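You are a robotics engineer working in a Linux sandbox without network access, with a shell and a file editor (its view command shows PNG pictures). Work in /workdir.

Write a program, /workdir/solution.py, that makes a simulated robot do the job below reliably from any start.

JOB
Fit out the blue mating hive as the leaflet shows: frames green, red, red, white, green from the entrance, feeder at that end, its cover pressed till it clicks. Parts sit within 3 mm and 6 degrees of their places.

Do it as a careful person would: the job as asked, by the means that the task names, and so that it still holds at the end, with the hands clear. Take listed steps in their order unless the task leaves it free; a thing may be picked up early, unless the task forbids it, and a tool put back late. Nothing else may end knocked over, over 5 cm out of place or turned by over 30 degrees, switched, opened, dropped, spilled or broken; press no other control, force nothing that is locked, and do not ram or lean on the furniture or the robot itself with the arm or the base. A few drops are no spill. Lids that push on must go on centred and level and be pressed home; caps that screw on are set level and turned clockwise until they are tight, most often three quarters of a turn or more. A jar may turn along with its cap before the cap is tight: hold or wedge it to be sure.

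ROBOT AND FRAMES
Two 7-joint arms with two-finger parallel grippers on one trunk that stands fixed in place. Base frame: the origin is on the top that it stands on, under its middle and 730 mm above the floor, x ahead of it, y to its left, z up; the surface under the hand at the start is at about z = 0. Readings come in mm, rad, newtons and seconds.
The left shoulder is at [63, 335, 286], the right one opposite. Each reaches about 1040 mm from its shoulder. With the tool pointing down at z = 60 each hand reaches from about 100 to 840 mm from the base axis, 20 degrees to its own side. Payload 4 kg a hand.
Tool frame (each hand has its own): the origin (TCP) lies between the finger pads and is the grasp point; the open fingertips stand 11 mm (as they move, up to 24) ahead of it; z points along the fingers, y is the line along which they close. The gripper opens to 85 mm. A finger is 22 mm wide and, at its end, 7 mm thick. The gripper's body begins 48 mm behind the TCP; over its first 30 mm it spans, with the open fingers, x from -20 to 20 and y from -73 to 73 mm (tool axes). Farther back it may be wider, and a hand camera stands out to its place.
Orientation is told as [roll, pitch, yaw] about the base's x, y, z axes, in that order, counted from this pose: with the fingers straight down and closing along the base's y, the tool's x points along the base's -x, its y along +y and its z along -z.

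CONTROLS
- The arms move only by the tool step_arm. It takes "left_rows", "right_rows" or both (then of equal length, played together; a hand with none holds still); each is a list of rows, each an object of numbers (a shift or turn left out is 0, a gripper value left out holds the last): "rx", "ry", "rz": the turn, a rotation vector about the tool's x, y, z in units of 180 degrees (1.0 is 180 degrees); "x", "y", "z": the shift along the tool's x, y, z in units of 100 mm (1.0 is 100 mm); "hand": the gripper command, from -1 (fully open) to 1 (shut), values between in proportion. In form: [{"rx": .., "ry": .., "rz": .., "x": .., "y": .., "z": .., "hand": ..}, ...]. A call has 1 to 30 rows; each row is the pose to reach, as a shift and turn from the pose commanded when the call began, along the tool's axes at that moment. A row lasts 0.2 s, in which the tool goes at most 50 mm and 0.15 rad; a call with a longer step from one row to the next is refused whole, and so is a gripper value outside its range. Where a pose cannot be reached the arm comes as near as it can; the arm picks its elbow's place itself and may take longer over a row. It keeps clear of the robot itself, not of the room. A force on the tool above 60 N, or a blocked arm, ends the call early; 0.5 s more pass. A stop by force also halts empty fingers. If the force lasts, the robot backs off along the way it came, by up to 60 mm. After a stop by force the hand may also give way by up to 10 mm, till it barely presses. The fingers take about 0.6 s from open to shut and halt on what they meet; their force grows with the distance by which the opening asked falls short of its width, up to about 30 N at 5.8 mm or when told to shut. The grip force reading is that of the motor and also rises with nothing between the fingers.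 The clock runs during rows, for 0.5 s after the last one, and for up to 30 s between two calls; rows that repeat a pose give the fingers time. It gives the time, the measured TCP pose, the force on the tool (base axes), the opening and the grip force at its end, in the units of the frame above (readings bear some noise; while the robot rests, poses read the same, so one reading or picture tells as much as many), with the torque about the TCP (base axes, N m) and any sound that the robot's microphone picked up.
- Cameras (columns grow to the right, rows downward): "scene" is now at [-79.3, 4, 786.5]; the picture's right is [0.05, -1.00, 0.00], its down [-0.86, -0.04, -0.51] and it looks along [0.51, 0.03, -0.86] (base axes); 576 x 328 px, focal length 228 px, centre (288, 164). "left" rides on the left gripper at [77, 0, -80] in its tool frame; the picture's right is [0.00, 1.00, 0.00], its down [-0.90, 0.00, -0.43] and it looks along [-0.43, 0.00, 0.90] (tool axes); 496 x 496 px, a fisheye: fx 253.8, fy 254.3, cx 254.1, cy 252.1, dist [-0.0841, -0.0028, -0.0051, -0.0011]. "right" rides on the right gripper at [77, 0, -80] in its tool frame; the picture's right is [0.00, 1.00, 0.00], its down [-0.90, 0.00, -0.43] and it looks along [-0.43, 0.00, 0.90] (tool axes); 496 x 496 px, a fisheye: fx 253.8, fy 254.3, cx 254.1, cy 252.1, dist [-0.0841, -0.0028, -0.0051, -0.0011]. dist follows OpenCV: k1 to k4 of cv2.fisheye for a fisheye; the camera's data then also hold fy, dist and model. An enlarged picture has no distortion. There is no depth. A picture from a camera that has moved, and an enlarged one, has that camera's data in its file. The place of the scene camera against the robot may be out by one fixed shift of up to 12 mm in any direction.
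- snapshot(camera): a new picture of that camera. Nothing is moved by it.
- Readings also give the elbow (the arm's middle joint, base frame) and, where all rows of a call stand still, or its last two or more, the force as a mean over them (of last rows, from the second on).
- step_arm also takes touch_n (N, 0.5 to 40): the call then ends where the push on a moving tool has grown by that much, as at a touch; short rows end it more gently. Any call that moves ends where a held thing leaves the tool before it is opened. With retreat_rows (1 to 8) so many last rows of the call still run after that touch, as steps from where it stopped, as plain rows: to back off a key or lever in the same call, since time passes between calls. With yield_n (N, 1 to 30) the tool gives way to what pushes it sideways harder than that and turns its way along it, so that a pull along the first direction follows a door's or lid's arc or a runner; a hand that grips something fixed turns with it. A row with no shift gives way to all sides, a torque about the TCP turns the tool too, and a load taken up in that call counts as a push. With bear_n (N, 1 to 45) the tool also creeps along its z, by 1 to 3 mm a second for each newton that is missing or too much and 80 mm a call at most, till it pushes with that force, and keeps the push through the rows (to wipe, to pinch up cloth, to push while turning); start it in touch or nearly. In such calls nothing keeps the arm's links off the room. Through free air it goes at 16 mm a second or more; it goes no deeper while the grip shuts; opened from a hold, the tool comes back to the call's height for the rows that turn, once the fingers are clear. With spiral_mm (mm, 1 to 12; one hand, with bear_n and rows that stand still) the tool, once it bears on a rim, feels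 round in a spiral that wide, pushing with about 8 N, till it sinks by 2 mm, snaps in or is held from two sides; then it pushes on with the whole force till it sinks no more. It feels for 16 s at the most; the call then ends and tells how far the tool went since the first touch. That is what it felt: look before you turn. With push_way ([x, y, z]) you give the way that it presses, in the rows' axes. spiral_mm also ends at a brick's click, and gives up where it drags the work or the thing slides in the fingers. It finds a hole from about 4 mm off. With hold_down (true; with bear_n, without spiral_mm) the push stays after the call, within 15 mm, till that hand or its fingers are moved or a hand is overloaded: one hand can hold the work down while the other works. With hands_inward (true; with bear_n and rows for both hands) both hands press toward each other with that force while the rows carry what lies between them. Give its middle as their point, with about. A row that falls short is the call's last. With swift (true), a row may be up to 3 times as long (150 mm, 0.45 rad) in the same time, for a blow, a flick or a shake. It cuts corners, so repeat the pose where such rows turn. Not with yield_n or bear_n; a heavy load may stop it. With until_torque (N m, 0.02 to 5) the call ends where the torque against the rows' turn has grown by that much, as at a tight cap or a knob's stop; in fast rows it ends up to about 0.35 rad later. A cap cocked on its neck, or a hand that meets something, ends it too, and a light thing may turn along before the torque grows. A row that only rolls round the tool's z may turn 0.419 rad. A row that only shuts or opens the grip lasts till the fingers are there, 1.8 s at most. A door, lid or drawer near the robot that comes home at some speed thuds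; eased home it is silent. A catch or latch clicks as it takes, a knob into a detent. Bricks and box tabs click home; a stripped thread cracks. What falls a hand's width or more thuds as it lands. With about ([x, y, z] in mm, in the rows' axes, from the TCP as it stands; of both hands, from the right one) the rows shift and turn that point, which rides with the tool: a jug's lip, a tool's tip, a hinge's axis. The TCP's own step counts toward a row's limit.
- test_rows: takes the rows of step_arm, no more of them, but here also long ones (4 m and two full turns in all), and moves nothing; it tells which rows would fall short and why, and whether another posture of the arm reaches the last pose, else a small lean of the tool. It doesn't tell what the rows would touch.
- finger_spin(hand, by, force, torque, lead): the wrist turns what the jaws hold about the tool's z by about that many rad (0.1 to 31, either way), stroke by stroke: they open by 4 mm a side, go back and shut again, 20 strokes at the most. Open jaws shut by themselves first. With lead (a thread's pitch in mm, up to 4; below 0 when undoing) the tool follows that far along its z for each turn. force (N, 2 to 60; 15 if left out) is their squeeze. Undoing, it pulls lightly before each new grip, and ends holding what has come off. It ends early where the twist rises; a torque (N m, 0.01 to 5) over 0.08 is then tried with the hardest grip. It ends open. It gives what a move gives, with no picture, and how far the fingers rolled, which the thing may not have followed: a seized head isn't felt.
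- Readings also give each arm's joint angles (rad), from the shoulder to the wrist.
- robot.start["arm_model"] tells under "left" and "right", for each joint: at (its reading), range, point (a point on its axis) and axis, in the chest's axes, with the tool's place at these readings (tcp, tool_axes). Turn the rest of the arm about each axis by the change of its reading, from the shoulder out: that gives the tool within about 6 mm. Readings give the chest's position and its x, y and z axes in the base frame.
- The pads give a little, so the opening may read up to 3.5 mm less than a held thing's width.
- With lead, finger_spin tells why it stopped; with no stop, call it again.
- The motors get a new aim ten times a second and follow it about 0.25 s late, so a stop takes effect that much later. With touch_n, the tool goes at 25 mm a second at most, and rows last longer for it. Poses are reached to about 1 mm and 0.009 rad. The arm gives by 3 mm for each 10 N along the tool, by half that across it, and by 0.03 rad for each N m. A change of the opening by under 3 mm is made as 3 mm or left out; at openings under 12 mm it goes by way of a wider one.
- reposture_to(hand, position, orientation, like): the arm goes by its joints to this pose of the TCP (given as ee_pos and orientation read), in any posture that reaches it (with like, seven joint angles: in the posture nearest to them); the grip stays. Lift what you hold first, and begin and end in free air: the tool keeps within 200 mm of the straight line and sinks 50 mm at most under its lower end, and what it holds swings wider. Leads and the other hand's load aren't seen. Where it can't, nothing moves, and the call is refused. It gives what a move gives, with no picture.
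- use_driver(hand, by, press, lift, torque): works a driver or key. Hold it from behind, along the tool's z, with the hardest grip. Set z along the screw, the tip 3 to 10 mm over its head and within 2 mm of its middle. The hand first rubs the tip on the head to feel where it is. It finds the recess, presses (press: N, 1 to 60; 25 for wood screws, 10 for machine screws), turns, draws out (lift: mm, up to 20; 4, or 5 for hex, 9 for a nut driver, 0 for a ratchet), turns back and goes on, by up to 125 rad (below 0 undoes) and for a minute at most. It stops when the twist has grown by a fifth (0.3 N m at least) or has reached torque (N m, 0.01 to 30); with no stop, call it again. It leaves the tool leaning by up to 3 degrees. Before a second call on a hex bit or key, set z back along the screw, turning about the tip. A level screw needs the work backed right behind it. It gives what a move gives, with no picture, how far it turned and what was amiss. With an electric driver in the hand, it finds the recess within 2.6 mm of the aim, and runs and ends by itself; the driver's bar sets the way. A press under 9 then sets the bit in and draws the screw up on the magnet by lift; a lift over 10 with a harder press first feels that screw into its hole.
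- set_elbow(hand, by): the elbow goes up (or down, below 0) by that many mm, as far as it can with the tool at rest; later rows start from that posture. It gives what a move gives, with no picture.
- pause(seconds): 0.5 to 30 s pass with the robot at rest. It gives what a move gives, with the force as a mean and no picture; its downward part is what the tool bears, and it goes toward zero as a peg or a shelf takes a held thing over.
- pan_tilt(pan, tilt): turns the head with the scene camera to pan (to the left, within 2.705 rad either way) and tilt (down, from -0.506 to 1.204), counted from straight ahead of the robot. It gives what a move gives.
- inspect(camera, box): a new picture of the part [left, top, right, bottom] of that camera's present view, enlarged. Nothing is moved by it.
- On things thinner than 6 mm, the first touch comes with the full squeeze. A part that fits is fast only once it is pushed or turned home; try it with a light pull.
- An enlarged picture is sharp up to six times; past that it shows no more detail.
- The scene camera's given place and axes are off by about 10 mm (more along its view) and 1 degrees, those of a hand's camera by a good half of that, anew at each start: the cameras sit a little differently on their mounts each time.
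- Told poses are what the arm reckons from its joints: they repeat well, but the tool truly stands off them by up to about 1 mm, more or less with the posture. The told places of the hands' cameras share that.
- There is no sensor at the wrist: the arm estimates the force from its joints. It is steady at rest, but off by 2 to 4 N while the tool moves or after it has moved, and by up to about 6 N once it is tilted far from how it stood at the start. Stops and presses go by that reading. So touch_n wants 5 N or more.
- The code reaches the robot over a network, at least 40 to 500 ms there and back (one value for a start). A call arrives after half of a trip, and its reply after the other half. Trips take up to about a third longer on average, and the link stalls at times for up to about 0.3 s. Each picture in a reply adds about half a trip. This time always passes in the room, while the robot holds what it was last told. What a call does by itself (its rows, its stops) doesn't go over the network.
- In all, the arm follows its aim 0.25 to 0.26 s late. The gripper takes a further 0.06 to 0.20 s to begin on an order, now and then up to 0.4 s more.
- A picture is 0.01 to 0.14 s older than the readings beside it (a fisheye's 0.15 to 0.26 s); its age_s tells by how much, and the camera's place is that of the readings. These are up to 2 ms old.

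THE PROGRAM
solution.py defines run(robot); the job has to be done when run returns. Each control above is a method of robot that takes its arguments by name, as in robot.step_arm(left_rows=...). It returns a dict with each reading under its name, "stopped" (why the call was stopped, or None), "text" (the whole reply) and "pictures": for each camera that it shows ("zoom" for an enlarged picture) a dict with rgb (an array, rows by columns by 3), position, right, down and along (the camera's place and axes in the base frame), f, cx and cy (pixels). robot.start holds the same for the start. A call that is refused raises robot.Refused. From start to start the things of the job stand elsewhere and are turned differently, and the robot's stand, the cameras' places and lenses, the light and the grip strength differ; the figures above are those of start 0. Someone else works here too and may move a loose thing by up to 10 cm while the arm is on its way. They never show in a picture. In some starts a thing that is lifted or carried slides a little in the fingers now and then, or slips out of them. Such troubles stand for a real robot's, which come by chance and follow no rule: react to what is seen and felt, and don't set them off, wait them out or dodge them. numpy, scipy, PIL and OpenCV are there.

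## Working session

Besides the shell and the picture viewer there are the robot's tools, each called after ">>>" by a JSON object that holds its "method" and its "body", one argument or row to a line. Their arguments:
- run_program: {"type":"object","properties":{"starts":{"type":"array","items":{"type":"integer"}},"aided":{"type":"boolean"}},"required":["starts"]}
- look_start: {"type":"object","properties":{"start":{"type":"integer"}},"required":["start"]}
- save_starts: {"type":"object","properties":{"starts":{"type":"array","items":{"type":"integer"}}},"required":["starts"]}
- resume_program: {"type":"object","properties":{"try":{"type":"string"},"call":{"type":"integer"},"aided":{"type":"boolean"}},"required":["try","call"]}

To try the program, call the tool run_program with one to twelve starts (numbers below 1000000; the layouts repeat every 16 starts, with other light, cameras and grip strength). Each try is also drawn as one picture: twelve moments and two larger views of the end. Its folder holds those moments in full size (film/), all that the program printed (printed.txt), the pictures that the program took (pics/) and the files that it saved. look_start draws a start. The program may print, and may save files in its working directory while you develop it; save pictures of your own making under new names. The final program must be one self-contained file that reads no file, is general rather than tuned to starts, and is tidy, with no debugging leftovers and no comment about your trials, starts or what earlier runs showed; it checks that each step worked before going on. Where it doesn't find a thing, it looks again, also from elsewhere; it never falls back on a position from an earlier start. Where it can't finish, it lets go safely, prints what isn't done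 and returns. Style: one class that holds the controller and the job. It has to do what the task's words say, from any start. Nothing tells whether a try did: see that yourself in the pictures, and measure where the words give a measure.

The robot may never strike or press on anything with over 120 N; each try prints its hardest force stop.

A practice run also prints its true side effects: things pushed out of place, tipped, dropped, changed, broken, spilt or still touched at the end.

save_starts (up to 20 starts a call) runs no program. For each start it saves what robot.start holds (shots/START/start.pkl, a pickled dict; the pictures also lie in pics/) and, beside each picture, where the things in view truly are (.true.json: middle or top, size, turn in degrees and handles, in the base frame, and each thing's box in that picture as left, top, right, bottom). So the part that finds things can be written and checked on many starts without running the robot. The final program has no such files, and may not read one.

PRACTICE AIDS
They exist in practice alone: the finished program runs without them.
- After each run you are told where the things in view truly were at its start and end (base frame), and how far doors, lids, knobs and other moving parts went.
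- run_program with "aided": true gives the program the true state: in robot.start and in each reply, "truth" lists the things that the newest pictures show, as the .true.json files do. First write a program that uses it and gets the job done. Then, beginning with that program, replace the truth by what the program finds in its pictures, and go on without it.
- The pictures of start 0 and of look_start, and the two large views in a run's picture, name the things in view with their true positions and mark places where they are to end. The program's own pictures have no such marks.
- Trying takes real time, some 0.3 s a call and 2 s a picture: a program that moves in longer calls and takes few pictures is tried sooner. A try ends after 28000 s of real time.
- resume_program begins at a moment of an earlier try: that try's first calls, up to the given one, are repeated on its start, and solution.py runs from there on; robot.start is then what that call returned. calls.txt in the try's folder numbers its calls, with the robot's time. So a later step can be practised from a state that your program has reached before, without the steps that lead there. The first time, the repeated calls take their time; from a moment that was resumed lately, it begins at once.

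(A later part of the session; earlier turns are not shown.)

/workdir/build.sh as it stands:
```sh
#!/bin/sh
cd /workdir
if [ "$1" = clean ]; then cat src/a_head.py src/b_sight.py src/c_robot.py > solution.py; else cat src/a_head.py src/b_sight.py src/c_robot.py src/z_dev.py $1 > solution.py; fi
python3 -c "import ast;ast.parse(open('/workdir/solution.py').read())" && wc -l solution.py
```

```bash
cd /workdir && sed -n 1,450p src/c_robot.py
```

```text
# The robot

HANDS = ("left", "right")
DOWN = turn(y=180)
OPEN = 85.0
PINCH_DEPTH = 6.0
HOVER = 42.0
FREE_HEIGHT = 310.0
EYE_HEIGHT = 420.0
BRISK, STEADY, GENTLE, CREEP = 200.0, 110.0, 25.0, 12.0
TOUCH = 7.0
SAG = 12.0
STEEPEST = 50.0
SURE, FOUND, TRACKED = 0.75, 0.68, 0.5
DEPTH_GUESSES = range(-24, 25, 8)
ATTEMPTS = 5


def step_row(step):
    return dict(zip(("x", "y", "z", "rx", "ry", "rz"), map(float, np.r_[step[:3] / 100, step[3:] / 180])))


def view_pose(point, heading, slant, distance):
    """The tool's pose at which its camera looks at a point, slanted from straight down."""
    facing = shift(*point) @ turn(z=heading) @ turn(y=-slant) @ DOWN @ turn(z=90)
    return facing @ shift(z=-distance) @ inverse(MOUNT)


def misfit(kind, pose, goal):
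    """How far, seen from above, any edge of a part lies from where it should."""
    points = kind.shape.edges[:, :3]
    return length((apply(pose, points) - apply(goal, points))[:, :2]).max()


def nearest_twin(kind, goal, pose):
    """Of the poses that look the same as the goal, the one nearest to the given pose."""
    yaw = between(goal, pose)[5]
    if kind.twins != ROUND:
        yaw = min(kind.twins, key=lambda twin: length(between(goal @ turn(z=twin), pose)[3:]))
    return goal @ turn(z=yaw)


def slant(tool):
    """How far the fingers point from straight down."""
    return np.degrees(np.arccos(np.clip(-tool[2, 2], -1, 1)))


def holds_for(kind, grip):
    """All the tool's poses in a part's frame that make a pinch, each with how awkward it is."""
    depth = shift(z=PINCH_DEPTH - finger_lead(grip.width))
    for lean, twin, flip in product(sorted(grip.leans, key=abs), kind.twins, (0, 180)):
        hold = turn(z=twin) @ grip.at @ turn(y=lean) @ turn(z=flip) @ DOWN @ depth
        yield abs(lean) * (grip is kind.pinches[0]), hold


def meetings(first, second, side):
    """Poses of a part in front of the robot at which the first hold comes from that side (1 is the
    left) and the second from the other, both from as high as they can."""
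    one, other = -first[:3, 2], -second[:3, 2]
    across = unit(one - other) * side
    upward = unit(one + other + 0.01 * np.cross(across, first[:3, 1]))
    facing = np.eye(4)
    facing[:3, :3] = np.cross(across, upward), across, upward
    for pitch, yaw, ahead in product((0, -25, 25), (0, 20, -20), (430, 520)):
        yield shift(ahead, 0, FREE_HEIGHT + 30) @ turn(z=yaw) @ turn(y=pitch) @ facing @ shift(*-place(second))


class HiveFitter:
    """Controls the two arms and does the job with them."""

    def __init__(self, robot):
        self.robot = robot
        self.state = dict(robot.start)
        self.aims = {hand: self.tool(hand) for hand in HANDS}
        self.mounts = {camera: Record(pose=np.eye(4) if camera == "scene" else MOUNT, pivot=np.eye(4),
                                      freedom=MOUNT_ERROR) for camera in HANDS + ("scene",)}
        self.overviews = []
        self.hive = None
        self.fitted, self.stock, self.holders, self.missed = [], [], [], []
        self.last_held = None

    # Readings and motion

    def call(self, control, **arguments):
        holding = list(filter(self.is_loaded, HANDS))
        reply = getattr(self.robot, control)(**arguments)
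        self.state.update(reply)
        for hand in holding:
            self.last_held = self.tool(hand)
        return reply

    @staticmethod
    def other(hand):
        return HANDS[hand == "left"]

    def opening(self, hand):
        return self.state[hand + "_grip_width"]

    def tool(self, hand):
        pose = shift(*self.state[hand + "_ee_pos"])
        pose[:3, :3] = Rotation.from_euler("xyz", self.state[hand + "_orientation"]).as_matrix()
        return pose @ DOWN

    def has_dropped(self, hand):
        """Whether the fingers are shut on nothing. Such a hand stays where it is till they are opened."""
        return self.opening(hand) < 2

    def is_loaded(self, hand):
        return self.state[hand + "_grasp_force"] > 5 and not self.has_dropped(hand)

    def holds(self, hand, grip):
        return self.is_loaded(hand) and abs(self.opening(hand) - grip.width) < 4.5

    def move(self, hand, *goals, speed=STEADY, **options):
        """Goes through the goals on straight lines. Tells if it got to the last one."""
        if self.has_dropped(hand):
            return False
        poses = [self.aims[hand]]
        for goal in goals:
            start, way = poses[-1], between(poses[-1], goal)
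            count = int(max(length(way[:3]) / (0.2 * speed), length(way[3:]) / 7)) + 1
            poses += [start @ twist(way * (row + 1) / count) for row in range(count)]
        for first in range(1, len(poses), 30):
            start, batch = self.aims[hand], poses[first:first + 30]
            rows = [step_row(between(start, pose)) for pose in batch]
            stopped = self.call("step_arm", **{hand + "_rows": rows}, **options)["stopped"]
            miss = between(self.tool(hand), batch[-1])
            if stopped or length(miss[:3]) > (8 if "touch_n" in options else 3) or length(miss[3:]) > 3:
                self.aims[hand] = self.tool(hand)
                return False
            self.aims[hand] = batch[-1] @ twist(miss * (0 if "touch_n" in options else -0.3))
        return True

    def feel(self, hand, goal, speed=GENTLE):
        """Goes straight to a pose, or till it touches something. Tells how far it stays from it."""
        left = length(place(goal) - place(self.aims[hand]))
        for _ in range(3):
            self.move(hand, goal, speed=speed, touch_n=TOUCH)
            before, left = left, length(place(goal) - place(self.tool(hand)))
            if left < 12 or before - left < 2:
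                break
        return left

    def lower(self, hand, depth, speed=GENTLE):
        return self.feel(hand, shift(z=-depth) @ self.aims[hand], speed)

    def rise(self, hand, height, speed=STEADY):
        return self.move(hand, shift(z=height) @ self.aims[hand], speed=speed)

    def grip(self, hand, opening):
        if abs(self.opening(hand) - opening) > 1:
            if self.call("step_arm", **{hand + "_rows": [{"hand": 1 - 2 * opening / OPEN}]})["stopped"]:
                self.aims[hand] = self.tool(hand)

    def press(self, hand, force, seconds=0.2, **options):
        """Bears straight down on what lies under the hand. Tells if something clicked."""
        way = [float(value) for value in -self.aims[hand][2, :3]]
        reply = self.call("step_arm", **{hand + "_rows": [{}] * round(seconds / 0.2)}, bear_n=force,
                          push_way=way, **options)
        self.aims[hand] = self.tool(hand)
        heard = " ".join(line for line in reply["text"].splitlines() if line.startswith("heard"))
        return "snap" in heard or "click" in heard

    def swing(self, hand, goal, legs):
        """Moves an arm by its joints, in so many legs, to a pose in its natural posture. Tells if it is there."""
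        end = self.joints_for(hand, goal)
        if end is None:
            return False
        stops = np.linspace(self.state[hand + "_joint angles"], end, legs + 1)[1:]
        poses = [self.forward(hand, joints)[0] for joints in stops[:-1]] + [goal]
        if min(pose[2, 3] for pose in poses) < min(self.aims[hand][2, 3], goal[2, 3]) - 45:
            return False
        for pose, joints in zip(poses, stops):
            angles = Rotation.from_matrix((pose @ DOWN)[:3, :3]).as_euler("xyz")
            try:
                stopped = self.has_dropped(hand) or self.call(
                    "reposture_to", hand=hand, position=place(pose).tolist(), orientation=angles.tolist(),
                    like=joints.tolist())["stopped"]
            except self.robot.Refused:
                return False
            self.aims[hand] = self.tool(hand) if stopped else pose
            if stopped:
                return False
        return True

    def travel(self, hand, goal):
        """Takes a hand through free air to a pose, if need be by way of its berth. Tells if it is there."""
        way = between(self.aims[hand], goal)
        if length(way[:3]) < 20 and length(way[3:]) < 5:
            return True
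        if self.aims[hand][2, 3] < FREE_HEIGHT - 45:
            self.move(hand, self.stage(hand, self.aims[hand]), speed=BRISK)
        return any(all(self.swing(hand, pose, 1) or self.swing(hand, pose, 6) for pose in route)
                   for route in ([goal], [self.berth(hand), goal]))

    def berth(self, hand):
        """A pose at the robot's side, out of the way."""
        outward = np.sign(self.shoulder(hand)[1])
        return shift(*self.shoulder(hand) + (330, 60 * outward, 120)) @ turn(z=180) @ DOWN

    def carry_over(self, hand, tool):
        """Takes a hand to the free air over a pose."""
        high = self.stage(hand, tool)
        return self.travel(hand, high) or self.move(hand, high)

    def park(self, hand):
        self.travel(hand, self.berth(hand))

    # Kinematics

    def shoulder(self, hand):
        return np.add(self.state["arm_model"][hand]["point"][1], self.state["chest position"])

    def forward(self, hand, joints):
        """The tool's pose at these joint angles, with a point on each joint's axis and the axes."""
        model = self.state["arm_model"][hand]
        points, axes = np.array(model["point"]), unit(np.array(model["axis"]))
        pose, tool = shift(*self.state["chest position"]), shift(*model["tcp"])
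        tool[:3, :3] = np.transpose(model["tool_axes"])
        for joint, rotation in enumerate(Rotation.from_rotvec(axes * (joints - model["at"])[:, None]).as_matrix()):
            link = shift(*points[joint] - rotation @ points[joint])
            link[:3, :3] = rotation
            points[joint], axes[joint] = apply(pose, points[joint]), pose[:3, :3] @ axes[joint]
            pose = pose @ link
        return pose @ tool, points, axes

    def joints_for(self, hand, goal, start=None):
        """Joint angles with the elbow up that reach a pose with room to spare, or None.
        With start, they are those that the arm comes to from there."""
        joints = start
        if start is None:
            model = self.state["arm_model"][hand]
            azimuth = np.radians(bearing(apply(goal, -310 * Z) - self.shoulder(hand)))
            joints = np.array([azimuth * np.sign(model["axis"][0][2]), 0.5, 0, 1.3, 0, 1.3, 0])
        for _ in range(25):
            tool, points, axes = self.forward(hand, joints)
            spin = Rotation.from_matrix(goal[:3, :3] @ tool[:3, :3].T).as_rotvec()
            error = np.r_[(place(goal) - place(tool)) / 300, spin]
            if length(error) < 0.003:
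                break
            slopes = np.hstack([np.cross(axes, place(tool) - points) / 300, axes]).T * (1, 1, 0, 1, 1, 1, 1)
            step = slopes.T @ np.linalg.solve(slopes @ slopes.T + 1e-3 * np.eye(6), error)
            joints = joints + step / max(1, abs(step).max() / 0.5)
        else:
            return None
        if start is None:
            joints = (joints + np.pi) % (2 * np.pi) - np.pi
        low, high = np.transpose(self.state["arm_model"][hand]["range"])
        return joints if (joints > low + 0.2).all() and (joints < high - 0.15).all() else None

    def hand_for(self, point):
        """The hand of the nearer arm, unless that would have to fold up too tightly."""
        reaches = {hand: length((point - self.shoulder(hand))[:2]) for hand in HANDS}
        return min(HANDS, key=lambda hand: (reaches[hand] < 280, reaches[hand]))

    def first_reachable(self, hand, goals):
        return next((goal for goal in goals if self.joints_for(hand, goal) is not None), None)

    def follow(self, hand, poses, joints=None):
        """The joint angles after the arm has gone through the poses in one sweep, or None."""
        for pose in poses:
            joints = self.joints_for(hand, pose, joints)
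            if joints is None:
                break
        return joints

    def stage(self, hand, tool):
        """A pose in free air over one of the tool, nearer to the shoulder if it is out of reach."""
        high = shift(z=max(FREE_HEIGHT - tool[2, 3], 0)) @ tool
        inward = unit((self.shoulder(hand) - place(tool)) * (1, 1, 0))
        nearer = self.first_reachable(hand, (shift(*pull * inward) @ high for pull in (0, 40, 80, 120)))
        return high if nearer is None else nearer

    # Seeing

    def picture(self, camera, point, radius):
        """An enlarged picture of what lies within a radius of a point."""
        lens, mount = self.robot.start["pictures"][camera], self.mounts[camera]
        eye = camera_pose(lens) if camera == "scene" else self.tool(camera) @ mount.pose
        local = apply(inverse(eye), point)
        size, centre = np.array(lens["rgb"].shape[1::-1]), np.array([lens["cx"], lens["cy"]])
        if camera == "scene":
            aim = centre + lens["f"] * local[:2] / max(local[2], 1)
            half = lens["f"] * radius / length(local) * np.sqrt(size / size[::-1])
            low, high = np.zeros(2), size
        else:
            aim = centre + lens["f"] * unit(local[:2]) * np.arctan2(length(local[:2]), local[2])
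            half = lens["f"] * np.clip(np.arctan2(radius, length(local)), 0.17, 0.6)
            low, high = centre - 0.66 * lens["f"], centre + 0.66 * lens["f"]
        aim = np.clip(aim, low + half, high - half)
        box = np.r_[aim - half, aim + half].astype(int).tolist()
        shot = self.robot.inspect(camera=camera, box=box)["pictures"]["zoom"]
        pose = camera_pose(shot)
        if camera != "scene":
            pose = pose @ inverse(MOUNT)
            pose[:3, 3] = self.state[camera + "_ee_pos"]
        tone = cv2.GaussianBlur(np.sqrt(shot["rgb"].astype(np.float32) + 10), (0, 0), 0.6)
        return Record(rgb=shot["rgb"], tone=tone, grain=max(0.15, 3 * np.median(length(np.diff(tone, axis=0)))),
                      f=shot["f"], centre=np.array([shot["cx"], shot["cy"]]), pose=pose, mount=mount,
                      point=point, radius=radius,
                      grippers=[(grown(gripper_shape(self.opening(hand)), 1.5), self.tool(hand)) for hand in HANDS])

    def survey(self):
        """Takes new pictures of the whole workplace from the head, with the arms out of the way."""
        for hand in HANDS:
            self.park(hand)
        self.overviews = [self.picture("scene", np.array([x, y, 50.0]), 245)
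                          for x in (280, 690) for y in (-330, 0, 330)]

    def views(self, hand, point, radius, wishes, height=EYE_HEIGHT):
        """Pictures of a point with a hand's camera, each with a clear view from as near as the arm gets
        to a wished direction: so far round from the shoulder's side, and so far from straight above."""
        def direction(aside, slant):
            return (turn(z=facing + aside) @ turn(y=slant))[:3, 2]

        facing, around = bearing(self.shoulder(hand) - point), point + 15 * np.array([X, -X, Y, -Y, Z])
        cover = {option: hidden(self.scenery(), around, point + 400 * direction(*option)).mean()
                 for option in product(range(-150, 181, 30), (10, 22, 34, 46))}
        options, pictures = list(cover), []
        self.park(self.other(hand))
        self.grip(hand, OPEN)
        for wish in wishes:
            options.sort(key=lambda option: length(direction(*option) - direction(*wish)) + 0.8 * cover[option])
            for aside, slant in options:
                view = view_pose(point, facing + aside, slant, (height - point[2]) / np.cos(np.radians(slant)))
                if self.joints_for(hand, view) is not None and self.travel(hand, view):
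                    pictures.append(self.picture(hand, point, radius))
                    options = [other for other in options
                               if length(direction(*other) - direction(aside, slant)) > 0.25]
                    break
        return pictures

    def floor(self):
        return BOARD_THICKNESS if self.hive is None else self.hive.pose[2, 3]

    def assembly(self):
        return [] if self.hive is None else [self.hive] + self.fitted

    def scenery(self):
        """All that is known to stand about, but for the part being worked on, as shapes with poses."""
        return solids_of(self.assembly() + self.stock) + self.holders

    def matches(self, picture, kind, levels=(), freedom=UPRIGHT):
        """The places in a picture that look most like a thing standing upright, as bodies, best first."""
        screens, found = [] if self.hive is None else [(HIVE_BULK, self.hive.pose)], []
        for level in (self.floor() + kind.rest, *levels):
            for score, pose in spot(picture, kind.mark, level, screens):
                for flip in (0, 180) if kind.twins == (0,) else (0,):
                    facing = self.hive.pose[:, 0] if kind.twins == ROUND else pose[:, 0]
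                    guess = shift(*place(pose)) @ turn(z=bearing(facing) + flip)
                    thing = body(kind, guess @ shift(*np.negative(kind.mark.centre)), freedom, sunk=kind.sunk)
                    for roam in (14, 3):
                        fit([picture], [[thing]], solids_of(self.assembly()), roam=roam)
                    thing.merit = score * (thing.evidence + 60)
                    found.append(thing)
        return sorted(filter(self.is_plausible, found), key=lambda thing: -thing.merit)

    def is_plausible(self, thing):
        """Whether a body is none of those already known, and doesn't reach down through the table."""
        known = any(other.part is thing.part and length(middle(other) - middle(thing)) < 15
                    for other in self.fitted + self.stock)
        return not known and (thing.part is HIVE or foot_height(thing) > -5)

    def hints(self, kind, expected):
        """Places at which to look for a thing, the likeliest first."""
        if expected is not None:
            yield expected
        for again in (False, True):
            if again:
                self.survey()
            matches = [thing for picture in self.overviews for thing in self.matches(picture, kind)]
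            points = []
            for thing in sorted(matches, key=lambda thing: -thing.merit):
                if all(length(middle(thing) - other) > 80 for other in points):
                    points.append(middle(thing))
            yield from points[:4]
        for x, y in ((450, 0), (450, -270), (450, 270), (220, 200), (220, -200), (700, -270), (700, 0), (700, 270)):
            yield np.array([x, y, self.floor() + kind.mark.centre[2]])

    def sightings(self, kind, expected=None, fallen=False):
        """Looks at one place after another. Yields the pictures and what may be the thing."""
        tried = []
        for point in self.hints(kind, expected):
            if any(length((point - other)[:2]) < 80 for other in tried):
                continue
            tried.append(point)
            hand = self.hand_for(point)
            if fallen:
                pictures = self.views(hand, np.r_[point[:2], 70], 190, ((0, 22), (120, 22), (-120, 22)))
            else:
                pictures = self.views(hand, point, kind.focus / 2 + 110, ((0, 10),))
            if not pictures:
                continue
            hinted = point[2] - kind.mark.centre[2]
            levels = [hinted] if abs(hinted - self.floor() - kind.rest) > 15 else []
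            things = self.matches(pictures[0], kind, (0, 24) if kind is HIVE else levels)
            if fallen and len(pictures) > 1:
                things += [body(kind, pose, TUMBLED) for pose in [thing.pose for thing in things]
                           + attitudes(pictures, kind, point, self.scenery(), (0, self.floor()))]
                for roam, count in ((8, 100), (5, 40), (3, 20)):
                    for thing in things[:count]:
                        fit(pictures, [[thing]], self.scenery(), roam=roam)
                    things = sorted(filter(self.is_plausible, things[:count]), key=lambda thing: -thing.support)
                things.sort(key=lambda thing: -thing.evidence)
            things = [thing for thing in things
                      if thing.support > TRACKED and tint(pictures, thing, self.scenery()) > 0.2]
            if things:
                yield pictures, things

    def find(self, kind, expected, fallen):
        """Finds a part, and makes sure of it from another side. Returns it with the pictures."""
        for fallen in (False, True)[fallen:]:
            for pictures, things in self.sightings(kind, expected, fallen):
                point = middle(things[0])
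                wishes = ((60, 34), (180, 34), (-60, 34)) if fallen else ((90, 22),)
                pictures += self.views(self.hand_for(point), point, kind.focus, wishes)
                things = [thing for thing in things if length(middle(thing) - point) < 100]
                for thing in things:
                    fit(pictures, [[thing]], self.scenery(), roam=5)
                thing = max(filter(self.is_plausible, things), key=lambda thing: thing.evidence, default=None)
                if thing is not None and thing.support > FOUND:
                    if kind.twins == ROUND and abs(thing.pose[2, 2]) < 0.98:
                        thing.pose = thing.pose @ turn(z=bearing(thing.pose[2]))
                    return thing, pictures
        raise RuntimeError(f"the {kind.name} was not found")

    def align(self, pictures, guesses, freedom):
        """Fits the hive and the mounts of the cameras that took the pictures. Each guess is a pose of
        the hive, a shift of the cameras along their views, and a roam. The best one is kept."""
        mounts = [mount for mount in self.mounts.values() if any(mount is picture.mount for picture in pictures)]
        starts, results = [mount.pose for mount in mounts], []
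        for pose, depth, roam in guesses:
            hive = body(HIVE, pose, freedom)
            for mount, start in zip(mounts, starts):
                mount.pose = start @ shift(z=depth)
            for share in (1, 0.4, 0.15):
                fit(pictures, [[hive]], roam=share * roam, mounts=mounts)
            results.append((hive, [mount.pose for mount in mounts]))
        hive, poses = max(results, key=lambda result: result[0].evidence)
        for mount, pose in zip(mounts, poses):
            mount.pose = pose
        return hive

    def calibrate(self):
        """Finds the hive and, from several views of it, how the hands' cameras sit on their mounts."""
        def either_way(pictures, pose):
            return self.align(pictures, [(pose @ turn(z=flip), 0, 6) for flip in (0, 180)], LEVEL)

        for _, (hive, *_) in self.sightings(HIVE):
```

```bash
cd /workdir && sed -n 450,870p src/c_robot.py
```

```text
        for _, (hive, *_) in self.sightings(HIVE):
            hive.pose[2, 3] = BOARD_THICKNESS
            first, pictures, supports = self.hand_for(middle(hive)), [], []
            for hand in (first, self.other(first)):
                point = apply(hive.pose, 110 * Z)
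                own = (self.views(hand, point, HIVE.focus, ((-120, 22), (0, 34), (120, 22)), EYE_HEIGHT - 20)
                       + self.views(hand, point, HIVE.focus, ((60, 10), (-60, 10)), EYE_HEIGHT + 70))
                hive = either_way(own, self.align(own, product([hive.pose], DEPTH_GUESSES, (12, 36)), LEVEL).pose)
                pictures += own
                supports.append(hive.support)
            if min(supports) > SURE:
                self.hive = body(HIVE, either_way(pictures, hive.pose).pose, STANDING)
                return
            for hand in HANDS:
                self.mounts[hand].pose = MOUNT
        raise RuntimeError("the hive was not found")

    def take_stock(self):
        """Calibrates the head's camera on the hive, and notes the parts that it sees clearly."""
        for hand in HANDS:
            self.park(hand)
        picture = self.picture("scene", apply(self.hive.pose, 70 * Z), 220)
        if self.align([picture], product([self.hive.pose], DEPTH_GUESSES, (12, 36)), SEATED).support < SURE:
            picture.mount.pose = np.eye(4)
            return
        for kind, _, _ in STEPS:
            matches = [thing for picture in self.overviews for thing in self.matches(picture, kind, (), STANDING)]
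            thing = max(matches, key=lambda thing: thing.merit, default=None)
            if thing is not None and thing.support > FOUND:
                self.stock.append(thing)
                self.holders.append((kind.holder, thing.pose))

    def refind_hive(self, pictures):
        """Looks for the hive afresh in pictures that don't show it where it was."""
        best = body(HIVE, self.hive.pose, STANDING)
        for x, y, yaw in product(range(-100, 101, 50), range(-100, 101, 50), (0, 12, -12)):
            guess = body(HIVE, self.hive.pose @ shift(x, y) @ turn(z=yaw), STANDING)
            fit(pictures, [[guess]], roam=36)
            best = max(best, guess, key=lambda thing: thing.support)
        if best.support > TRACKED:
            self.hive.pose = best.pose

    def watch(self, hand, thing, focus):
        """Measures a part that is held or set down against the hive, with both hands' cameras."""
        point = (middle(thing) + focus) / 2
        radius = thing.part.focus + length(point - focus) / 2
        pictures = [self.picture(camera, point, radius) for camera in (hand, self.other(hand))]
        hive, expected = self.hive.pose, thing.pose
        fit(pictures, [self.assembly(), [thing]], roam=6)
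        if self.hive.support < TRACKED:
            self.hive.pose = hive
            self.refind_hive(pictures)
            thing.pose = expected
            fit(pictures, [self.assembly(), [thing]], roam=6)
        best = thing.support, thing.pose
        for lean in (0, 7, -7, 15, -15, 25, -25):
            if best[0] < SURE:
                thing.pose = expected @ thing.pivot @ turn(y=lean) @ inverse(thing.pivot)
                fit(pictures, [[thing]], solids_of(self.assembly()), roam=18)
                if thing.support > best[0] + 0.1:
                    best = thing.support, thing.pose
        thing.pose = best[1]
        fit(pictures, [self.assembly(), [thing]], roam=0)
        return thing.support > TRACKED and self.hive.support > TRACKED

    # Planning. A hold is the tool's pose in the frame of a part.

    def summit(self):
        """The height at which a part's foot passes over the hive and all that is on it."""
        return 25 + max(apply(world(thing), thing.part.shape.edges[:, :3])[:, 2].max() for thing in self.assembly())

    def grasps(self, hand, thing, grip):
        """The holds by which a hand can come at a part as it lies, with the arm's joints. The easy
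        ones come first, the tight ones later, and those that have missed before last."""
        points = skin(grown(hand_shape(grip.width + 2 * grip.room), -2), 4.5)
        obstacles = self.scenery() + solids_of([thing])
        floor = min(self.floor(), foot_height(thing)) + 0.5
        options = []
        for cost, hold in holds_for(thing.part, grip):
            tool = thing.pose @ hold
            if slant(tool) > STEEPEST:
                continue
            swept = np.vstack([apply(tool @ shift(z=-back), points) for back in (0, HOVER)])
            if swept[:, 2].min() > floor and not inside(obstacles, swept).any():
                cost += slant(tool) + 60 * inside(obstacles, swept, 3.5).any()
                cost += 100 * sum(length(between(tool, missed)) < 12 for missed in self.missed)
                options.append((round(cost), hold))
        for _, hold in sorted(options, key=lambda option: option[0]):
            hover = thing.pose @ hold @ shift(z=-HOVER)
            joints = self.follow(hand, (self.stage(hand, hover), hover, thing.pose @ hold))
            if joints is not None:
                yield hold, joints

    def seatings(self, kind, hold, goal, pose):
        """The twins of a goal, nearest to a pose first, at which the hand has room."""
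        points = apply(hold, skin(hand_shape(kind.pinches[0].width)))
        for seated in sorted((goal @ turn(z=twin) for twin in kind.twins),
                             key=lambda seated: length(between(pose, seated)[3:])):
            if not inside(solids_of(self.assembly()), apply(shift(z=kind.short) @ seated, points)).any():
                yield seated

    def low_way(self, thing, hold, seated, back):
        """The lowest level way for a part over what lies between it and its seat: its two ends.
        It rises to the first end with so many mm toward the seat."""
        kind = thing.part
        points = np.vstack([skin(kind.shape, 8), apply(hold, skin(hand_shape(kind.pinches[0].width), 15))])
        obstacles = self.scenery() + [(HIVE_BULK, self.hive.pose)]
        toward = unit((place(seated) - place(thing.pose)) * (1, 1, 0))
        for height in np.arange(seated[2, 3] + kind.near + 12, FREE_HEIGHT, 10):
            up = shift(*back * toward + Z * max(height - thing.pose[2, 3], 30)) @ thing.pose
            over = shift(z=height - seated[2, 3]) @ seated @ shift(y=kind.standoff)
            if not any(inside(obstacles, apply(shift(z=-SAG) @ blend(up, over, share), points), 4).any()
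                       for share in np.linspace(1, 0, 25)):
                break
        return up, over

    def plan_carry(self, hand, thing, goal):
        """A way for one hand to take a part to its goal, or None."""
        grip = thing.part.pinches[0]
        for hold, joints in self.grasps(hand, thing, grip):
            for seated in self.seatings(thing.part, hold, goal, thing.pose):
                if self.joints_for(hand, seated @ hold) is None:
                    continue
                for back in (0, 45, 90):
                    up, over = self.low_way(thing, hold, seated, back)
                    way = [up, blend(up, over, 1 / 3), blend(up, over, 2 / 3), over, seated]
                    if self.follow(hand, [pose @ hold for pose in way], joints) is not None:
                        return Record(hand=hand, grip=grip, hold=hold, up=up, over=over, relay=None)
        return None

    def deliveries(self, hand, kind, goal):
        """The ways in which a hand that has a part by its usual pinch can bring it down on its goal."""
        for _, hold in holds_for(kind, kind.pinches[0]):
            for seated in self.seatings(kind, hold, goal, goal):
                over = shift(z=self.summit() - seated[2, 3]) @ seated @ shift(y=kind.standoff)
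                if self.follow(hand, (self.stage(hand, over @ hold), over @ hold, seated @ hold)) is not None:
                    yield Record(hand=hand, grip=kind.pinches[0], hold=hold, over=over)
                    break

    def plan_relay(self, kind, giver, options):
        """A chain of hand-overs that starts at the giver and has one link out of each list of options.
        Returns the first link, which tells where the hands can meet and what follows, or None."""
        first, form = giver.hold, skin(kind.shape, 3)
        giving = apply(first, np.vstack([skin(hand_shape(giver.grip.width + room), 3) for room in (0, giver.grip.room)]))
        for taker in (option for option in options[0] if option.hand != giver.hand):
            second, shut = taker.hold, hand_shape(taker.grip.width)
            wide = hand_shape(taker.grip.width + 2 * taker.grip.room)
            coming = [(wide, second @ shift(z=-back)) for back in (0, HOVER / 2, HOVER)]
            if inside(coming, form, 1).any() or inside([(shut, second)] + coming, giving, 1).any():
                continue
            places = [pose for pose in meetings(first, second, np.sign(self.shoulder(giver.hand)[1]))
                      if self.follow(giver.hand, (pose @ first, pose @ first @ shift(z=-100))) is not None
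                      and self.follow(taker.hand, (pose @ second @ shift(z=-150), pose @ second)) is not None]
            if len(places) > 1:
                relay = self.plan_relay(kind, taker, options[1:]) if options[1:] else None
                if relay or not options[1:]:
                    return Record(**vars(taker), meetings=places, relay=relay)
        return None

    def plan(self, thing, goal):
        """How to bring a part to its goal: with one hand or, if it has fallen over, from hand to hand."""
        kind, nearer = thing.part, self.hand_for(middle(thing))
        hands = nearer, self.other(nearer)
        for plan in filter(None, (self.plan_carry(hand, thing, goal) for hand in hands)):
            return plan
        up = shift(z=HOVER + max(thing.sunk, 30)) @ thing.pose
        picks = [Record(hand=hand, grip=grip, hold=hold, up=up) for hand, grip in product(hands, kind.pinches)
                 for hold, _ in self.grasps(hand, thing, grip)]
        passes = [Record(hand=hand, grip=grip, hold=hold) for hand, grip in product(hands, kind.pinches[1:])
                  for _, hold in holds_for(kind, grip)]
        ends = [end for hand in hands for end in self.deliveries(hand, kind, goal)]
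        for options, pick in product(([ends], [passes, ends]), picks):
            pick.relay = self.plan_relay(kind, pick, options)
            if pick.relay:
                return pick
        raise RuntimeError(f"the {kind.name} lies where no hand can take it")

    # The job

    def post(self, hand):
        """Sends an idle hand to where it watches the hive from its own side."""
        side = np.sign((self.shoulder(hand) - self.shoulder(self.other(hand))) @ self.hive.pose[:3, 0])
        for angle in (125, 110, 90, 70, 50):
            view = view_pose(apply(self.hive.pose, (0, 20, 130)), bearing(self.hive.pose[:, 1]) + side * angle, 52, 370)
            if self.joints_for(hand, view) is not None and self.travel(hand, view):
                break
        self.grip(hand, OPEN)

    def take(self, thing, plan, pictures, screens):
        """Comes at a part along the fingers, looks again from near, and grips it. Tells if it has it."""
        hand, grip, hold, kind, seen = plan.hand, plan.grip, plan.hold, thing.part, thing.pose
        self.grip(hand, grip.width + 2 * grip.room)
        if self.feel(hand, thing.pose @ hold @ shift(z=-HOVER)) > 4.5:
            self.missed.append(thing.pose @ hold)
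            return False
        close = self.picture(hand, middle(thing), 0.7 * kind.focus)
        fit([close], [[thing]], screens, roam=5)
        if thing.support < TRACKED or length(middle(thing) - apply(seen, kind.mark.centre)) > 6:
            thing.pose = seen
            return False
        fit(pictures + [close], [[thing]], screens, roam=3)
        self.move(hand, thing.pose @ hold @ shift(z=-24))
        if self.feel(hand, thing.pose @ hold) < 4.5:
            self.grip(hand, 0)
        if self.holds(hand, grip):
            thing.grip = inverse(self.tool(hand)) @ thing.pose
            return True
        self.missed.append(thing.pose @ hold)
        self.grip(hand, grip.width + 2 * grip.room)
        self.move(hand, thing.pose @ hold @ shift(z=-HOVER))
        return False

    def hand_over(self, thing, plan):
        """Passes a part from the hand that picked it up to the other. Tells if that has it."""
        giver, relay = plan.hand, plan.relay
        thing.freedom, thing.sunk = TUMBLED, -1
        for meeting in islice(cycle(relay.meetings), ATTEMPTS):
            self.park(relay.hand)
            if not (self.holds(giver, plan.grip) and self.travel(giver, meeting @ plan.hold)):
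                continue
            thing.pose = self.tool(giver) @ thing.grip
            if not self.travel(relay.hand, thing.pose @ relay.hold @ shift(z=-150)):
                continue
            pictures = [self.picture(hand, middle(thing), thing.part.focus) for hand in HANDS]
            for roam in (12, 4):
                fit(pictures, [[thing]], roam=roam)
            if thing.support < TRACKED:
                continue
            thing.grip = inverse(self.tool(giver)) @ thing.pose
            if self.take(thing, relay, pictures, ()):
                self.grip(giver, plan.grip.width + plan.grip.room)
                self.move(giver, self.aims[giver] @ shift(z=-100), speed=STEADY / 2)
                self.park(giver)
                return True
            self.move(relay.hand, thing.pose @ relay.hold @ shift(z=-150))
        self.park(relay.hand)
        return False

    def measure_grip(self, hand, thing, goal):
        """Looks how a part sits in the hand, and where the hive is. Tells if both were seen."""
        kind, tool = thing.part, self.tool(hand)
        thing.pose, thing.sunk = tool @ thing.grip, -1
        thing.pivot = inverse(thing.grip) @ shift(z=finger_lead(kind.pinches[0].width) - PINCH_DEPTH)
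        thing.freedom = (6, 0.7, 6, min(kind.sway, 0.5), kind.sway, 0.5)
        seen = self.holds(hand, kind.pinches[0]) and self.watch(hand, thing, apply(goal, kind.mark.centre))
        if seen:
            thing.grip = inverse(tool) @ thing.pose
        return seen

    def aim_for(self, hand, thing, goal):
        """The tool's pose that brings a held part to a goal."""
        return nearest_twin(thing.part, goal, self.tool(hand) @ thing.grip) @ inverse(thing.grip)

    def line_up(self, hand, thing, taker, offset, play):
        """Brings a held part to a pose in its taker's frame, by sight. Tells if it is there."""
        for _ in range(4):
            if not self.measure_grip(hand, thing, world(taker) @ offset):
                return False
            aim = self.aim_for(hand, thing, world(taker) @ offset)
            correction = misfit(thing.part, self.aims[hand] @ thing.grip, aim @ thing.grip)
            self.rise(hand, max(place(aim @ thing.grip)[2] - place(thing.pose)[2] - 3, 0))
            self.move(hand, aim, speed=2 * GENTLE)
            if correction < play:
                return True
        return False

    def insert(self, hand, thing, taker, seat, over):
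        """Lowers a held part from a pose over its seat into it. Tells if it is there and may be let go."""
        kind = thing.part
        clear = shift(0, kind.standoff, over[2, 3] - (world(taker) @ seat)[2, 3]) @ seat
        near = shift(z=kind.near) @ seat

        def height(above=seat):
            return (inverse(world(taker) @ above) @ self.tool(hand) @ thing.grip)[2, 3]

        def aim(offset):
            return self.aim_for(hand, thing, world(taker) @ offset)

        def home():
            return -5 < height() < kind.short and self.holds(hand, kind.pinches[0])

        lined_up = False
        self.move(hand, over @ inverse(thing.grip))
        for _ in range(ATTEMPTS):
            if not self.holds(hand, kind.pinches[0]):
                return False
            if lined_up:
                self.rise(hand, -height(near), 2 * GENTLE)
            else:
                self.rise(hand, max(-height(clear), 0))
                self.move(hand, aim(clear))
                self.post(self.other(hand))
                if not self.line_up(hand, thing, taker, clear, 4.0):
                    continue
                if self.lower(hand, height(near) - kind.standoff) > 3:
                    continue
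                self.move(hand, aim(shift(z=kind.standoff) @ near), aim(near), speed=2 * GENTLE)
            lined_up = self.line_up(hand, thing, taker, near, 1.0)
            if not lined_up:
                continue
            self.lower(hand, height() + 5, CREEP)
            if not home() and self.measure_grip(hand, thing, world(taker) @ seat) and height() >= kind.short:
                self.press(hand, 10, spiral_mm=3)
                self.measure_grip(hand, thing, world(taker) @ seat)
            if home():
                return True
        return False

    def close_cover(self, hand):
        """Presses the cover that the hand holds on the feeder till it clicks."""
        clicked = any(self.press(hand, force, 3.0) for force in (30, 45, 45))
        self.press(hand, 4, 2.0)
        return clicked

    def let_go(self, hand, grip):
        self.move(hand, self.tool(hand))
        self.grip(hand, grip.width + grip.room)
        self.rise(hand, 25, STEADY / 2)
        self.rise(hand, 45)

    def put_back(self, hand, thing, grip, tool):
        """Sets a held part down again, with the tool about where it was when the part was picked up."""
        depth = HOVER + thing.part.sunk + 10
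        above = shift(z=depth) @ tool
        self.carry_over(hand, above)
        if self.feel(hand, above) < 4.5:
            self.lower(hand, depth + 3)
        thing.pose = self.tool(hand) @ thing.grip
        self.let_go(hand, grip)

    def confirm(self, hand, thing, taker, seat):
        """Looks whether a part that was let go sits in its seat, and if so counts it to the hive."""
        kind = thing.part
        goal = inverse(self.hive.pose) @ nearest_twin(kind, world(taker) @ seat, thing.pose)
        sway = min(kind.sway, 1.0)
        rider = body(kind, goal, (4, 4, 6, sway, sway, 4), self.hive)
        self.grip(hand, OPEN)
        if not self.watch(hand, rider, middle(rider)):
            return False
        goal = nearest_twin(kind, inverse(self.hive.pose) @ world(taker) @ seat, rider.pose)
        half = shift(z=kind.mark.centre[2] / 2)
        error = between(goal @ half, rider.pose @ half)
        if length(error[:3]) > 2.8 or length(error[3:]) > 5:
            return False
        error = between(goal @ rider.pivot, rider.pose @ rider.pivot)
        rider.pose, rider.freedom = goal @ shift(*error[:2]) @ turn(z=error[5]), SEATED
        self.fitted.append(rider)
        return True

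    def bring(self, thing, plan, taker, seat):
        """Brings a part that was just gripped into its seat. Tells if it sits there. If it doesn't,
        the part has been put back or has fallen, and its pose tells about where."""
        kind, origin, holder = thing.part, thing.pose, plan
        try:
            self.rise(plan.hand, min(HOVER, plan.up[2, 3] - origin[2, 3]), STEADY / 2)
            self.move(plan.hand, plan.up @ inverse(thing.grip))
            while holder.relay and self.hand_over(thing, holder):
                holder = holder.relay
            hand, grip = holder.hand, holder.grip
            if plan.relay and not holder.relay:
                self.carry_over(hand, holder.over @ holder.hold)
            if not holder.relay and self.insert(hand, thing, taker, seat, holder.over):
                clicked = kind is not COVER or self.close_cover(hand)
                thing.pose = self.tool(hand) @ thing.grip
                self.let_go(hand, grip)
                return clicked and self.confirm(hand, thing, taker, seat)
            thing.pose = self.last_held @ thing.grip
            return False
        finally:
            if self.has_dropped(holder.hand):
                self.let_go(holder.hand, holder.grip)
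            elif self.is_loaded(holder.hand):
                hold = inverse(thing.grip) if holder is plan else plan.hold
                self.put_back(holder.hand, thing, holder.grip, origin @ hold)

    def fit_part(self, kind, taker, seat):
        """Does one step of the leaflet."""
        stored = next((thing for thing in self.stock if thing.part is kind), None)
        self.stock = [thing for thing in self.stock if thing is not stored]
        expected, fallen = stored and middle(stored), False
        for _ in range(ATTEMPTS):
            thing, pictures = self.find(kind, expected, fallen)
            if not fallen and thing.sunk > 0:
                self.holders.append((kind.holder, thing.pose))
            plan = self.plan(thing, world(taker) @ seat)
            self.park(self.other(plan.hand))
            if not self.travel(plan.hand, self.stage(plan.hand, thing.pose @ plan.hold @ shift(z=-HOVER))):
                self.missed.append(thing.pose @ plan.hold)
            elif self.take(thing, plan, pictures, self.scenery()):
                if self.bring(thing, plan, taker, seat):
                    return
                fallen = True
            expected = middle(thing)
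        raise RuntimeError(f"the {kind.name} would not go into its place")

    def work(self):
        try:
            for hand in HANDS:
                self.rise(hand, max(EYE_HEIGHT - self.aims[hand][2, 3], 0), BRISK)
            self.survey()
            self.calibrate()
            self.take_stock()
            for kind, taker, seat in STEPS:
                self.fit_part(kind, next(thing for thing in self.assembly() if thing.part is taker), seat)
            print("The hive is fitted out.")
        except (RuntimeError, self.robot.Refused) as trouble:
            missing = ", ".join(kind.name for kind, _, _ in STEPS[len(self.fitted):])
            print(f"Stopped, as {trouble}. Not fitted: {missing}.")
        for hand in HANDS:
            self.park(hand)


def run(robot):
    HiveFitter(robot).work()
```

```bash
cd /workdir && cat src/z_dev.py; cat dev/x_drop.py; cat dev/anom.py; cat dev/log.sh; ls runs | tail -30
```

```text
import pickle as _pickle, time as _time, functools as _ft
np.set_printoptions(precision=2, suppress=True, linewidth=200)
_D = Record(n=0, me=None, log=[], drops={}, step=0)
import builtins as _b
_L = open("log.txt", "w")
def print(*a):
    _b.print(*a, file=_L, flush=True)
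    if str(a[0]).startswith(("Stopped", "The hive")): _b.print(*a)
_B = shift(456, -39, 0) @ turn(z=-45)
def _t(): return "%6.1f" % _D.me.state["time_s"]
def _ab(T): return between(_B, T)
def _rel(a, b):
    w = inverse(a) @ b
    return np.r_[w[:3, 3], np.degrees([-w[1, 2], w[0, 2]]), bearing(w[:, 0])]
def _wrap(name, after):
    f = getattr(HiveFitter, name)
    @_ft.wraps(f)
    def g(self, *a, **k):
        _D.me = self
        t = _time.process_time()
        try: r = f(self, *a, **k)
        except self.robot.Refused as e:
            if name == "call": print(_t(), "NOTE refused", a, k.get("hand"), np.array(k.get("position", 0)), str(e)[:300])
            raise
        _D.cpu = _time.process_time() - t
        after(self, r, *a, **k)
        return r
    setattr(HiveFitter, name, g)
def _call(self, r, control, **k):
    _D.n += 1
    heard = [l for l in r["text"].splitlines() if l.startswith("heard")]
    if r.get("stopped") or heard or "spiral_mm" in k or "bear_n" in k:
        print(_t(), "   #%d" % _D.n, control, {a: b for a, b in k.items() if a in ("bear_n", "spiral_mm")}, (r.get("stopped") or "").replace("the force on the tool changed by as much as was asked", "TOUCH").split("; the commanded")[0][:150], heard)
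_wrap("call", _call)
def _pic(self, r, camera, point, radius):
    _D.n += 1
    r.index = _D.n; r.camera = camera
    _pickle.dump({k: v for k, v in vars(r).items() if k not in ("tone", "mount", "grippers")} | dict(mount=r.mount.pose, hands=[(self.state[h + "_grip_width"], self.tool(h)) for h in HANDS]), open("p%03d.pkl" % _D.n, "wb"))
_wrap("picture", _pic)
def _desc(t): return dict(name=t.part.name, pose=t.pose.copy(), pivot=t.pivot.copy(), freedom=t.freedom, child=t.parent is not None, sunk=t.sunk, world=world(t), support=t.support, evidence=t.evidence)
_NAMES = {id(k.shape): k.name for k in [HIVE] + [s[0] for s in STEPS]} | {id(s[0].holder): "holder " + s[0].name for s in STEPS}
_fit = fit
def fit(pictures, groups, screens=(), roam=10.0, mounts=()):
    before = [[_desc(t) for t in g] for g in groups]
    _fit(pictures, groups, screens, roam, mounts)
    _D.log.append(dict(n=_D.n, pics=[p.index for p in pictures], before=before, after=[[_desc(t) for t in g] for g in groups], screens=[(_NAMES[id(f)], T.copy()) for f, T in screens], roam=roam))
def _world(s): return dict(hive=s.hive and _desc(s.hive), fitted=[_desc(t) for t in s.fitted], stock=[_desc(t) for t in s.stock], holders=[(_NAMES[id(f)], T) for f, T in s.holders], mounts={k: m.pose for k, m in s.mounts.items()})
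def _found(s, r, k, e, f):
    print(_t(), "FOUND", k.name, "#%d" % _D.n, [p.index for p in r[1]], "fallen" * f, "sup %.2f ev %d" % (r[0].support, r[0].evidence), _ab(r[0].pose), "cpu %.0f" % _D.cpu)
    _pickle.dump(_world(s) | dict(thing=_desc(r[0]), pics=[p.index for p in r[1]]), open("w%03d.pkl" % _D.n, "wb"))
_wrap("find", _found)
_sightings = HiveFitter.sightings
def _sight(s, kind, expected=None, fallen=False):
    for ps, ts in _sightings(s, kind, expected, fallen):
        print(_t(), " sighting", kind.name, ps[0].camera, [p.index for p in ps], "at", _ab(shift(*ps[0].point))[:2], [(round(t.support, 2), int(t.evidence)) for t in ts[:3]], _ab(ts[0].pose))
        yield ps, ts
HiveFitter.sightings = _sight
_wrap("views", lambda s, r, h, p, radius, wishes, *a: print(_t(), "  views", h, _ab(shift(*p))[:3], [q.index for q in r], "MISSING" * (len(r) < len(wishes))))
_wrap("survey", lambda s, r: print(_t(), "survey", [p.index for p in s.overviews]))
_wrap("align", lambda s, r, ps, *a: print(_t(), " align", ps[-1].camera, "%.2f" % r.support, _ab(r.pose), between(MOUNT if ps[-1].camera != "scene" else np.eye(4), ps[-1].mount.pose), "cpu %.0f" % _D.cpu))
_wrap("calibrate", lambda s, r: print(_t(), "calibrated", _ab(s.hive.pose), [between(MOUNT, s.mounts[h].pose) for h in HANDS]))
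_wrap("take_stock", lambda s, r: print(_t(), "stock", [(t.part.name, round(t.support, 2), *_ab(t.pose)[:3].round(0).tolist()) for t in s.stock], "cpu %.0f" % _D.cpu))
def _plan(s, r, t, g):
    T = t.pose @ r.hold
    chain = [r]
    while chain[-1].relay: chain.append(chain[-1].relay)
    print(_t(), "plan", r.hand, "RELAY" * (len(chain) - 1), "pinch", [[g is c.grip for g in t.part.pinches].index(True) for c in chain], "tool yaw", round(bearing(-T[:, 0])), "slant", round(slant(T), 1), "up", _ab(r.up)[:3], "over", _ab(chain[-1].over), "cpu %.0f" % _D.cpu)
_wrap("plan", _plan)
_wrap("take", lambda s, r, t, p, *a: print(_t(), "take #%d" % _D.n, r, "%.2f" % t.support, _ab(t.pose), s.opening(p.hand), s.state[p.hand + "_grasp_force"]))
_wrap("hand_over", lambda s, r, t, p: print(_t(), "HAND OVER #%d" % _D.n, r))
_wrap("feel", lambda s, r, h, g, *a: r > 3 and print(_t(), "  feel left %.1f" % r, s.state[h + "_wrist_force"]))
_wrap("refind_hive", lambda s, r, p: print(_t(), "REFIND hive", _ab(s.hive.pose)))
def _watch(s, r, h, t, f):
    slide = between(s.tool(h) @ t.grip @ t.pivot, t.pose @ t.pivot) if hasattr(t, "grip") else ""
    print(_t(), "  watch #%d" % _D.n, r, "sup %.2f %.2f" % (s.hive.support, t.support), "hive", _ab(s.hive.pose)[[0, 1, 2, 5]], "rel", _rel(s.hive.pose, world(t)), "slide", slide)
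_wrap("watch", _watch)
_wrap("insert", lambda s, r, h, t, *a: print(_t(), "insert #%d" % _D.n, r, _rel(s.hive.pose, s.tool(h) @ t.grip)))
_wrap("confirm", lambda s, r, h, t, *a: print(_t(), "CONFIRM #%d" % _D.n, t.part.name, r))
_wrap("put_back", lambda s, r, *a: print(_t(), "PUT BACK"))
def _move(s, r, h, *g, **k):
    if not r and "touch_n" not in k: print(_t(), "   MOVE SHORT", h, between(s.tool(h), g[-1]), s.state[h + "_joint angles"], s.state[h + "_wrist_force"])
_wrap("move", _move)
def _travel(s, r, h, g):
    e = between(s.tool(h), g)
    if length(e[:3]) > 21 or length(e[3:]) > 6 or abs(s.state[h + "_joint angles"][2]) > .6: print(_t(), "   TRAVEL", h, e, s.state[h + "_joint angles"])
_wrap("travel", _travel)
#EXTRA
def run(robot):
    t = _time.process_time()
    try:
        HiveFitter(robot).work()
    except Exception:
        import traceback; print(traceback.format_exc()); raise
    finally:
        _pickle.dump(_D.log, open("fits.pkl", "wb"))
        print("cpu", _time.process_time() - t, "calls", _D.n)

# practice harness: lets each part fall once, somewhere on its way
_SALT = 2
_ONLY = [0, 6, 7]
_DROP = [0, 7]
_move0, _bring0, _fit_part0 = HiveFitter.move, HiveFitter.bring, HiveFitter.fit_part
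_D.left = None
def _move1(s, h, *goals, **k):
    if _D.left is not None and len(goals) == 1:
        d = length(place(goals[0]) - place(s.aims[h]))
        if d > _D.left:
            share, _D.left = _D.left / d, None
            _move0(s, h, blend(s.aims[h], goals[0], share), **k)
            print(_t(), "DROP at", _ab(s.tool(h) @ _D.thing.grip)[:3])
            keep = s.last_held
            s.grip(h, s.opening(h) + 10); s.call("pause", seconds=1); s.grip(h, 0)
            s.last_held = keep
            return False
        _D.left -= d
    return _move0(s, h, *goals, **k)
def _bring1(s, thing, plan, *a):
    if _D.armed:
        _D.armed = False; _D.thing = thing
        total = length(place(plan.up) - place(thing.pose)), length(place(plan.over) - place(plan.up))
        _D.left = _D.rng.uniform(45, total[0] + (0.25 if _D.rng.random() < .7 else 0.9) * total[1])
    return _bring0(s, thing, plan, *a)
def _fit_part1(s, kind, taker, seat):
    i = _D.step; _D.step += 1
    if i == 0: _D.rng = np.random.default_rng([_SALT] + [int(abs(v)) for v in s.robot.start["left_ee_pos"]])
    if i > max(_ONLY): raise RuntimeError("harness done")
    if i not in _ONLY: return
    _D.armed = i in _DROP
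    try: _fit_part0(s, kind, taker, seat)
    except RuntimeError as e:
        print(_t(), "NOTE FAILED", e)
        if kind in (CROWN, FEEDER): raise
    if i == max(_ONLY): raise RuntimeError("harness done")
HiveFitter.move, HiveFitter.bring, HiveFitter.fit_part = _move1, _bring1, _fit_part1
import sys,re,glob,os
def nums(s): return [float(x) for x in re.findall(r'-?\d+\.?\d*(?:e-?\d+)?',s)]
for R in sys.argv[1:]:
  for d in sorted(glob.glob(f'/workdir/runs/{R}*')):
    print('==',os.path.basename(d))
    f=d+'/log.txt' if os.path.exists(d+'/log.txt') else d+'/printed.txt'
    part='';views=0
    for l in open(f):
        l=re.sub(r' +',' ',l.replace('np.float64','').replace('array','')).replace('[ ','[').replace(' ]',']').strip()
        show=False
        if ' views ' in l: views+=1; show='MISSING' in l
        elif 'FOUND' in l:
            part=l.split('FOUND ')[1].split(' #')[0]
            show=views>2 or nums(l.split('sup')[1])[0]<.75 or 'fallen' in l; l+=' after %d looks'%views; views=0
        elif 'watch' in l:
            sl=nums(l.split('slide')[1]); su=nums(l.split('sup')[1])[:2]
            show='False' in l or min(su)<.62 or (sl and (max(map(abs,sl[:3]))>2.5 or max(map(abs,sl[3:]))>2.5))
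        elif 'calibrated' in l: views=0
        elif ' align ' in l: show=nums(l.split('align')[1])[0]<.78
        elif any(k in l for k in ('False','left the tool','thud','PUT','REFIND','spiral','Stopped','Error','Traceback','TRAVEL','fitted out','NOTE','force','RELAY','HAND OVER','DROP')) : show=True
        elif 'MOVE SHORT' in l: show=max(map(abs,nums(l.split('[')[1])[:3]))>5
        elif 'survey' in l: show=nums(l)[0]>60
        elif l.startswith('cpu'): show=True
        if show: print(part[:6].ljust(6),l[:190])
#!/bin/sh
# usage: log.sh RUN [from] [to]
sed 's/np.float64//g; s/array//g; s/  */ /g; s/\[ /[/g; s/ \]/]/g' /workdir/runs/$1/log.txt | awk -v a=${2:-0} -v b=${3:-99999} '($1+0>=a && $1+0<=b) || $1+0==0' | cut -c1-200
012_start33
012_start34
012_start35
013_start0
014_start24
014_start32
015_start24
015_start32
016_start24
016_start25
016_start26
016_start27
017_start13
017_start21
017_start22
017_start23
017_start25
017_start27
017_start28
017_start29
017_start3
017_start30
018_start25
018_start26
018_start28
018_start29
018_start30
018_start31
019_start31
020_start31
```

```bash
cd /workdir && cat dev/p1.py && timeout 500 python3 dev/p1.py 2>&1 | tail -20
```

```text
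exec(open('/workdir/dev/off.py').read())
for i in range(12):
    s,k,goal=scene(i); t=body(k,NOMINAL[i],UPRIGHT,sunk=k.sunk); t0=time.time()
    try: print(k.name,*tell(s.plan(t,goal),t),'%.1fs'%(time.time()-t0))
    except RuntimeError as e: print(e,'%.1fs'%(time.time()-t0))
entrance gate right  pinch [0] yaw -135 slant 16.0 up [350.58  98.96  79.  ] over [30.1  67.95 79.    0.    0.    0.  ] 0.5s
green frame right  pinch [0] yaw -45 slant 0.0 up [240. -65. 162.] over [ 30.1   29.85 162.     0.     0.     0.  ] 0.5s
red frame right  pinch [0] yaw -45 slant 0.0 up [ 240. -100.  162.] over [ 30.1   -5.15 162.     0.     0.     0.  ] 0.5s
red frame right  pinch [0] yaw -45 slant 0.0 up [240.  40. 162.] over [ 30.1  -40.15 162.     0.     0.     0.  ] 0.5s
white frame right  pinch [0] yaw -45 slant 0.0 up [240.   5. 162.] over [ 30.1  -75.15 162.     0.     0.     0.  ] 0.5s
green frame right  pinch [0] yaw -45 slant 0.0 up [240. -30. 162.] over [  30.1  -110.15  162.      0.      0.      0.  ] 0.5s
crown board left  pinch [0] yaw 135 slant 0.0 up [-164.75  -50.1   162.  ] over [ 30.1  -40.15 162.     0.     0.     0.  ] 0.2s
queen cage right  pinch [0] yaw -135 slant 0.0 up [352.24   6.56 162.  ] over [ 30.1  -92.65 162.     0.     0.     0.  ] 1.4s
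feeder right  pinch [0] yaw -135 slant 0.0 up [395.  -90.3 182. ] over [ 30.1    6.85 182.     0.     0.     0.  ] 1.3s
bee guard left  pinch [0] yaw -135 slant 0.0 up [-109.7  115.   192. ] over [ 30.1    6.85 192.     0.     0.     0.  ] 1.3s
feeder cover left  pinch [0] yaw -135 slant 0.0 up [-204.6  115.1  195. ] over [ 30.1    6.85 195.     0.     0.     0.  ] 0.3s
roof right  pinch [0] yaw -135 slant 0.0 up [-365.   -40.2  212. ] over [ 30.1  -40.15 212.     0.     0.     0.  ] 0.3s
```

```bash
cd /workdir && ./build.sh dev/x_drop.py
```

```text
1646 solution.py
```

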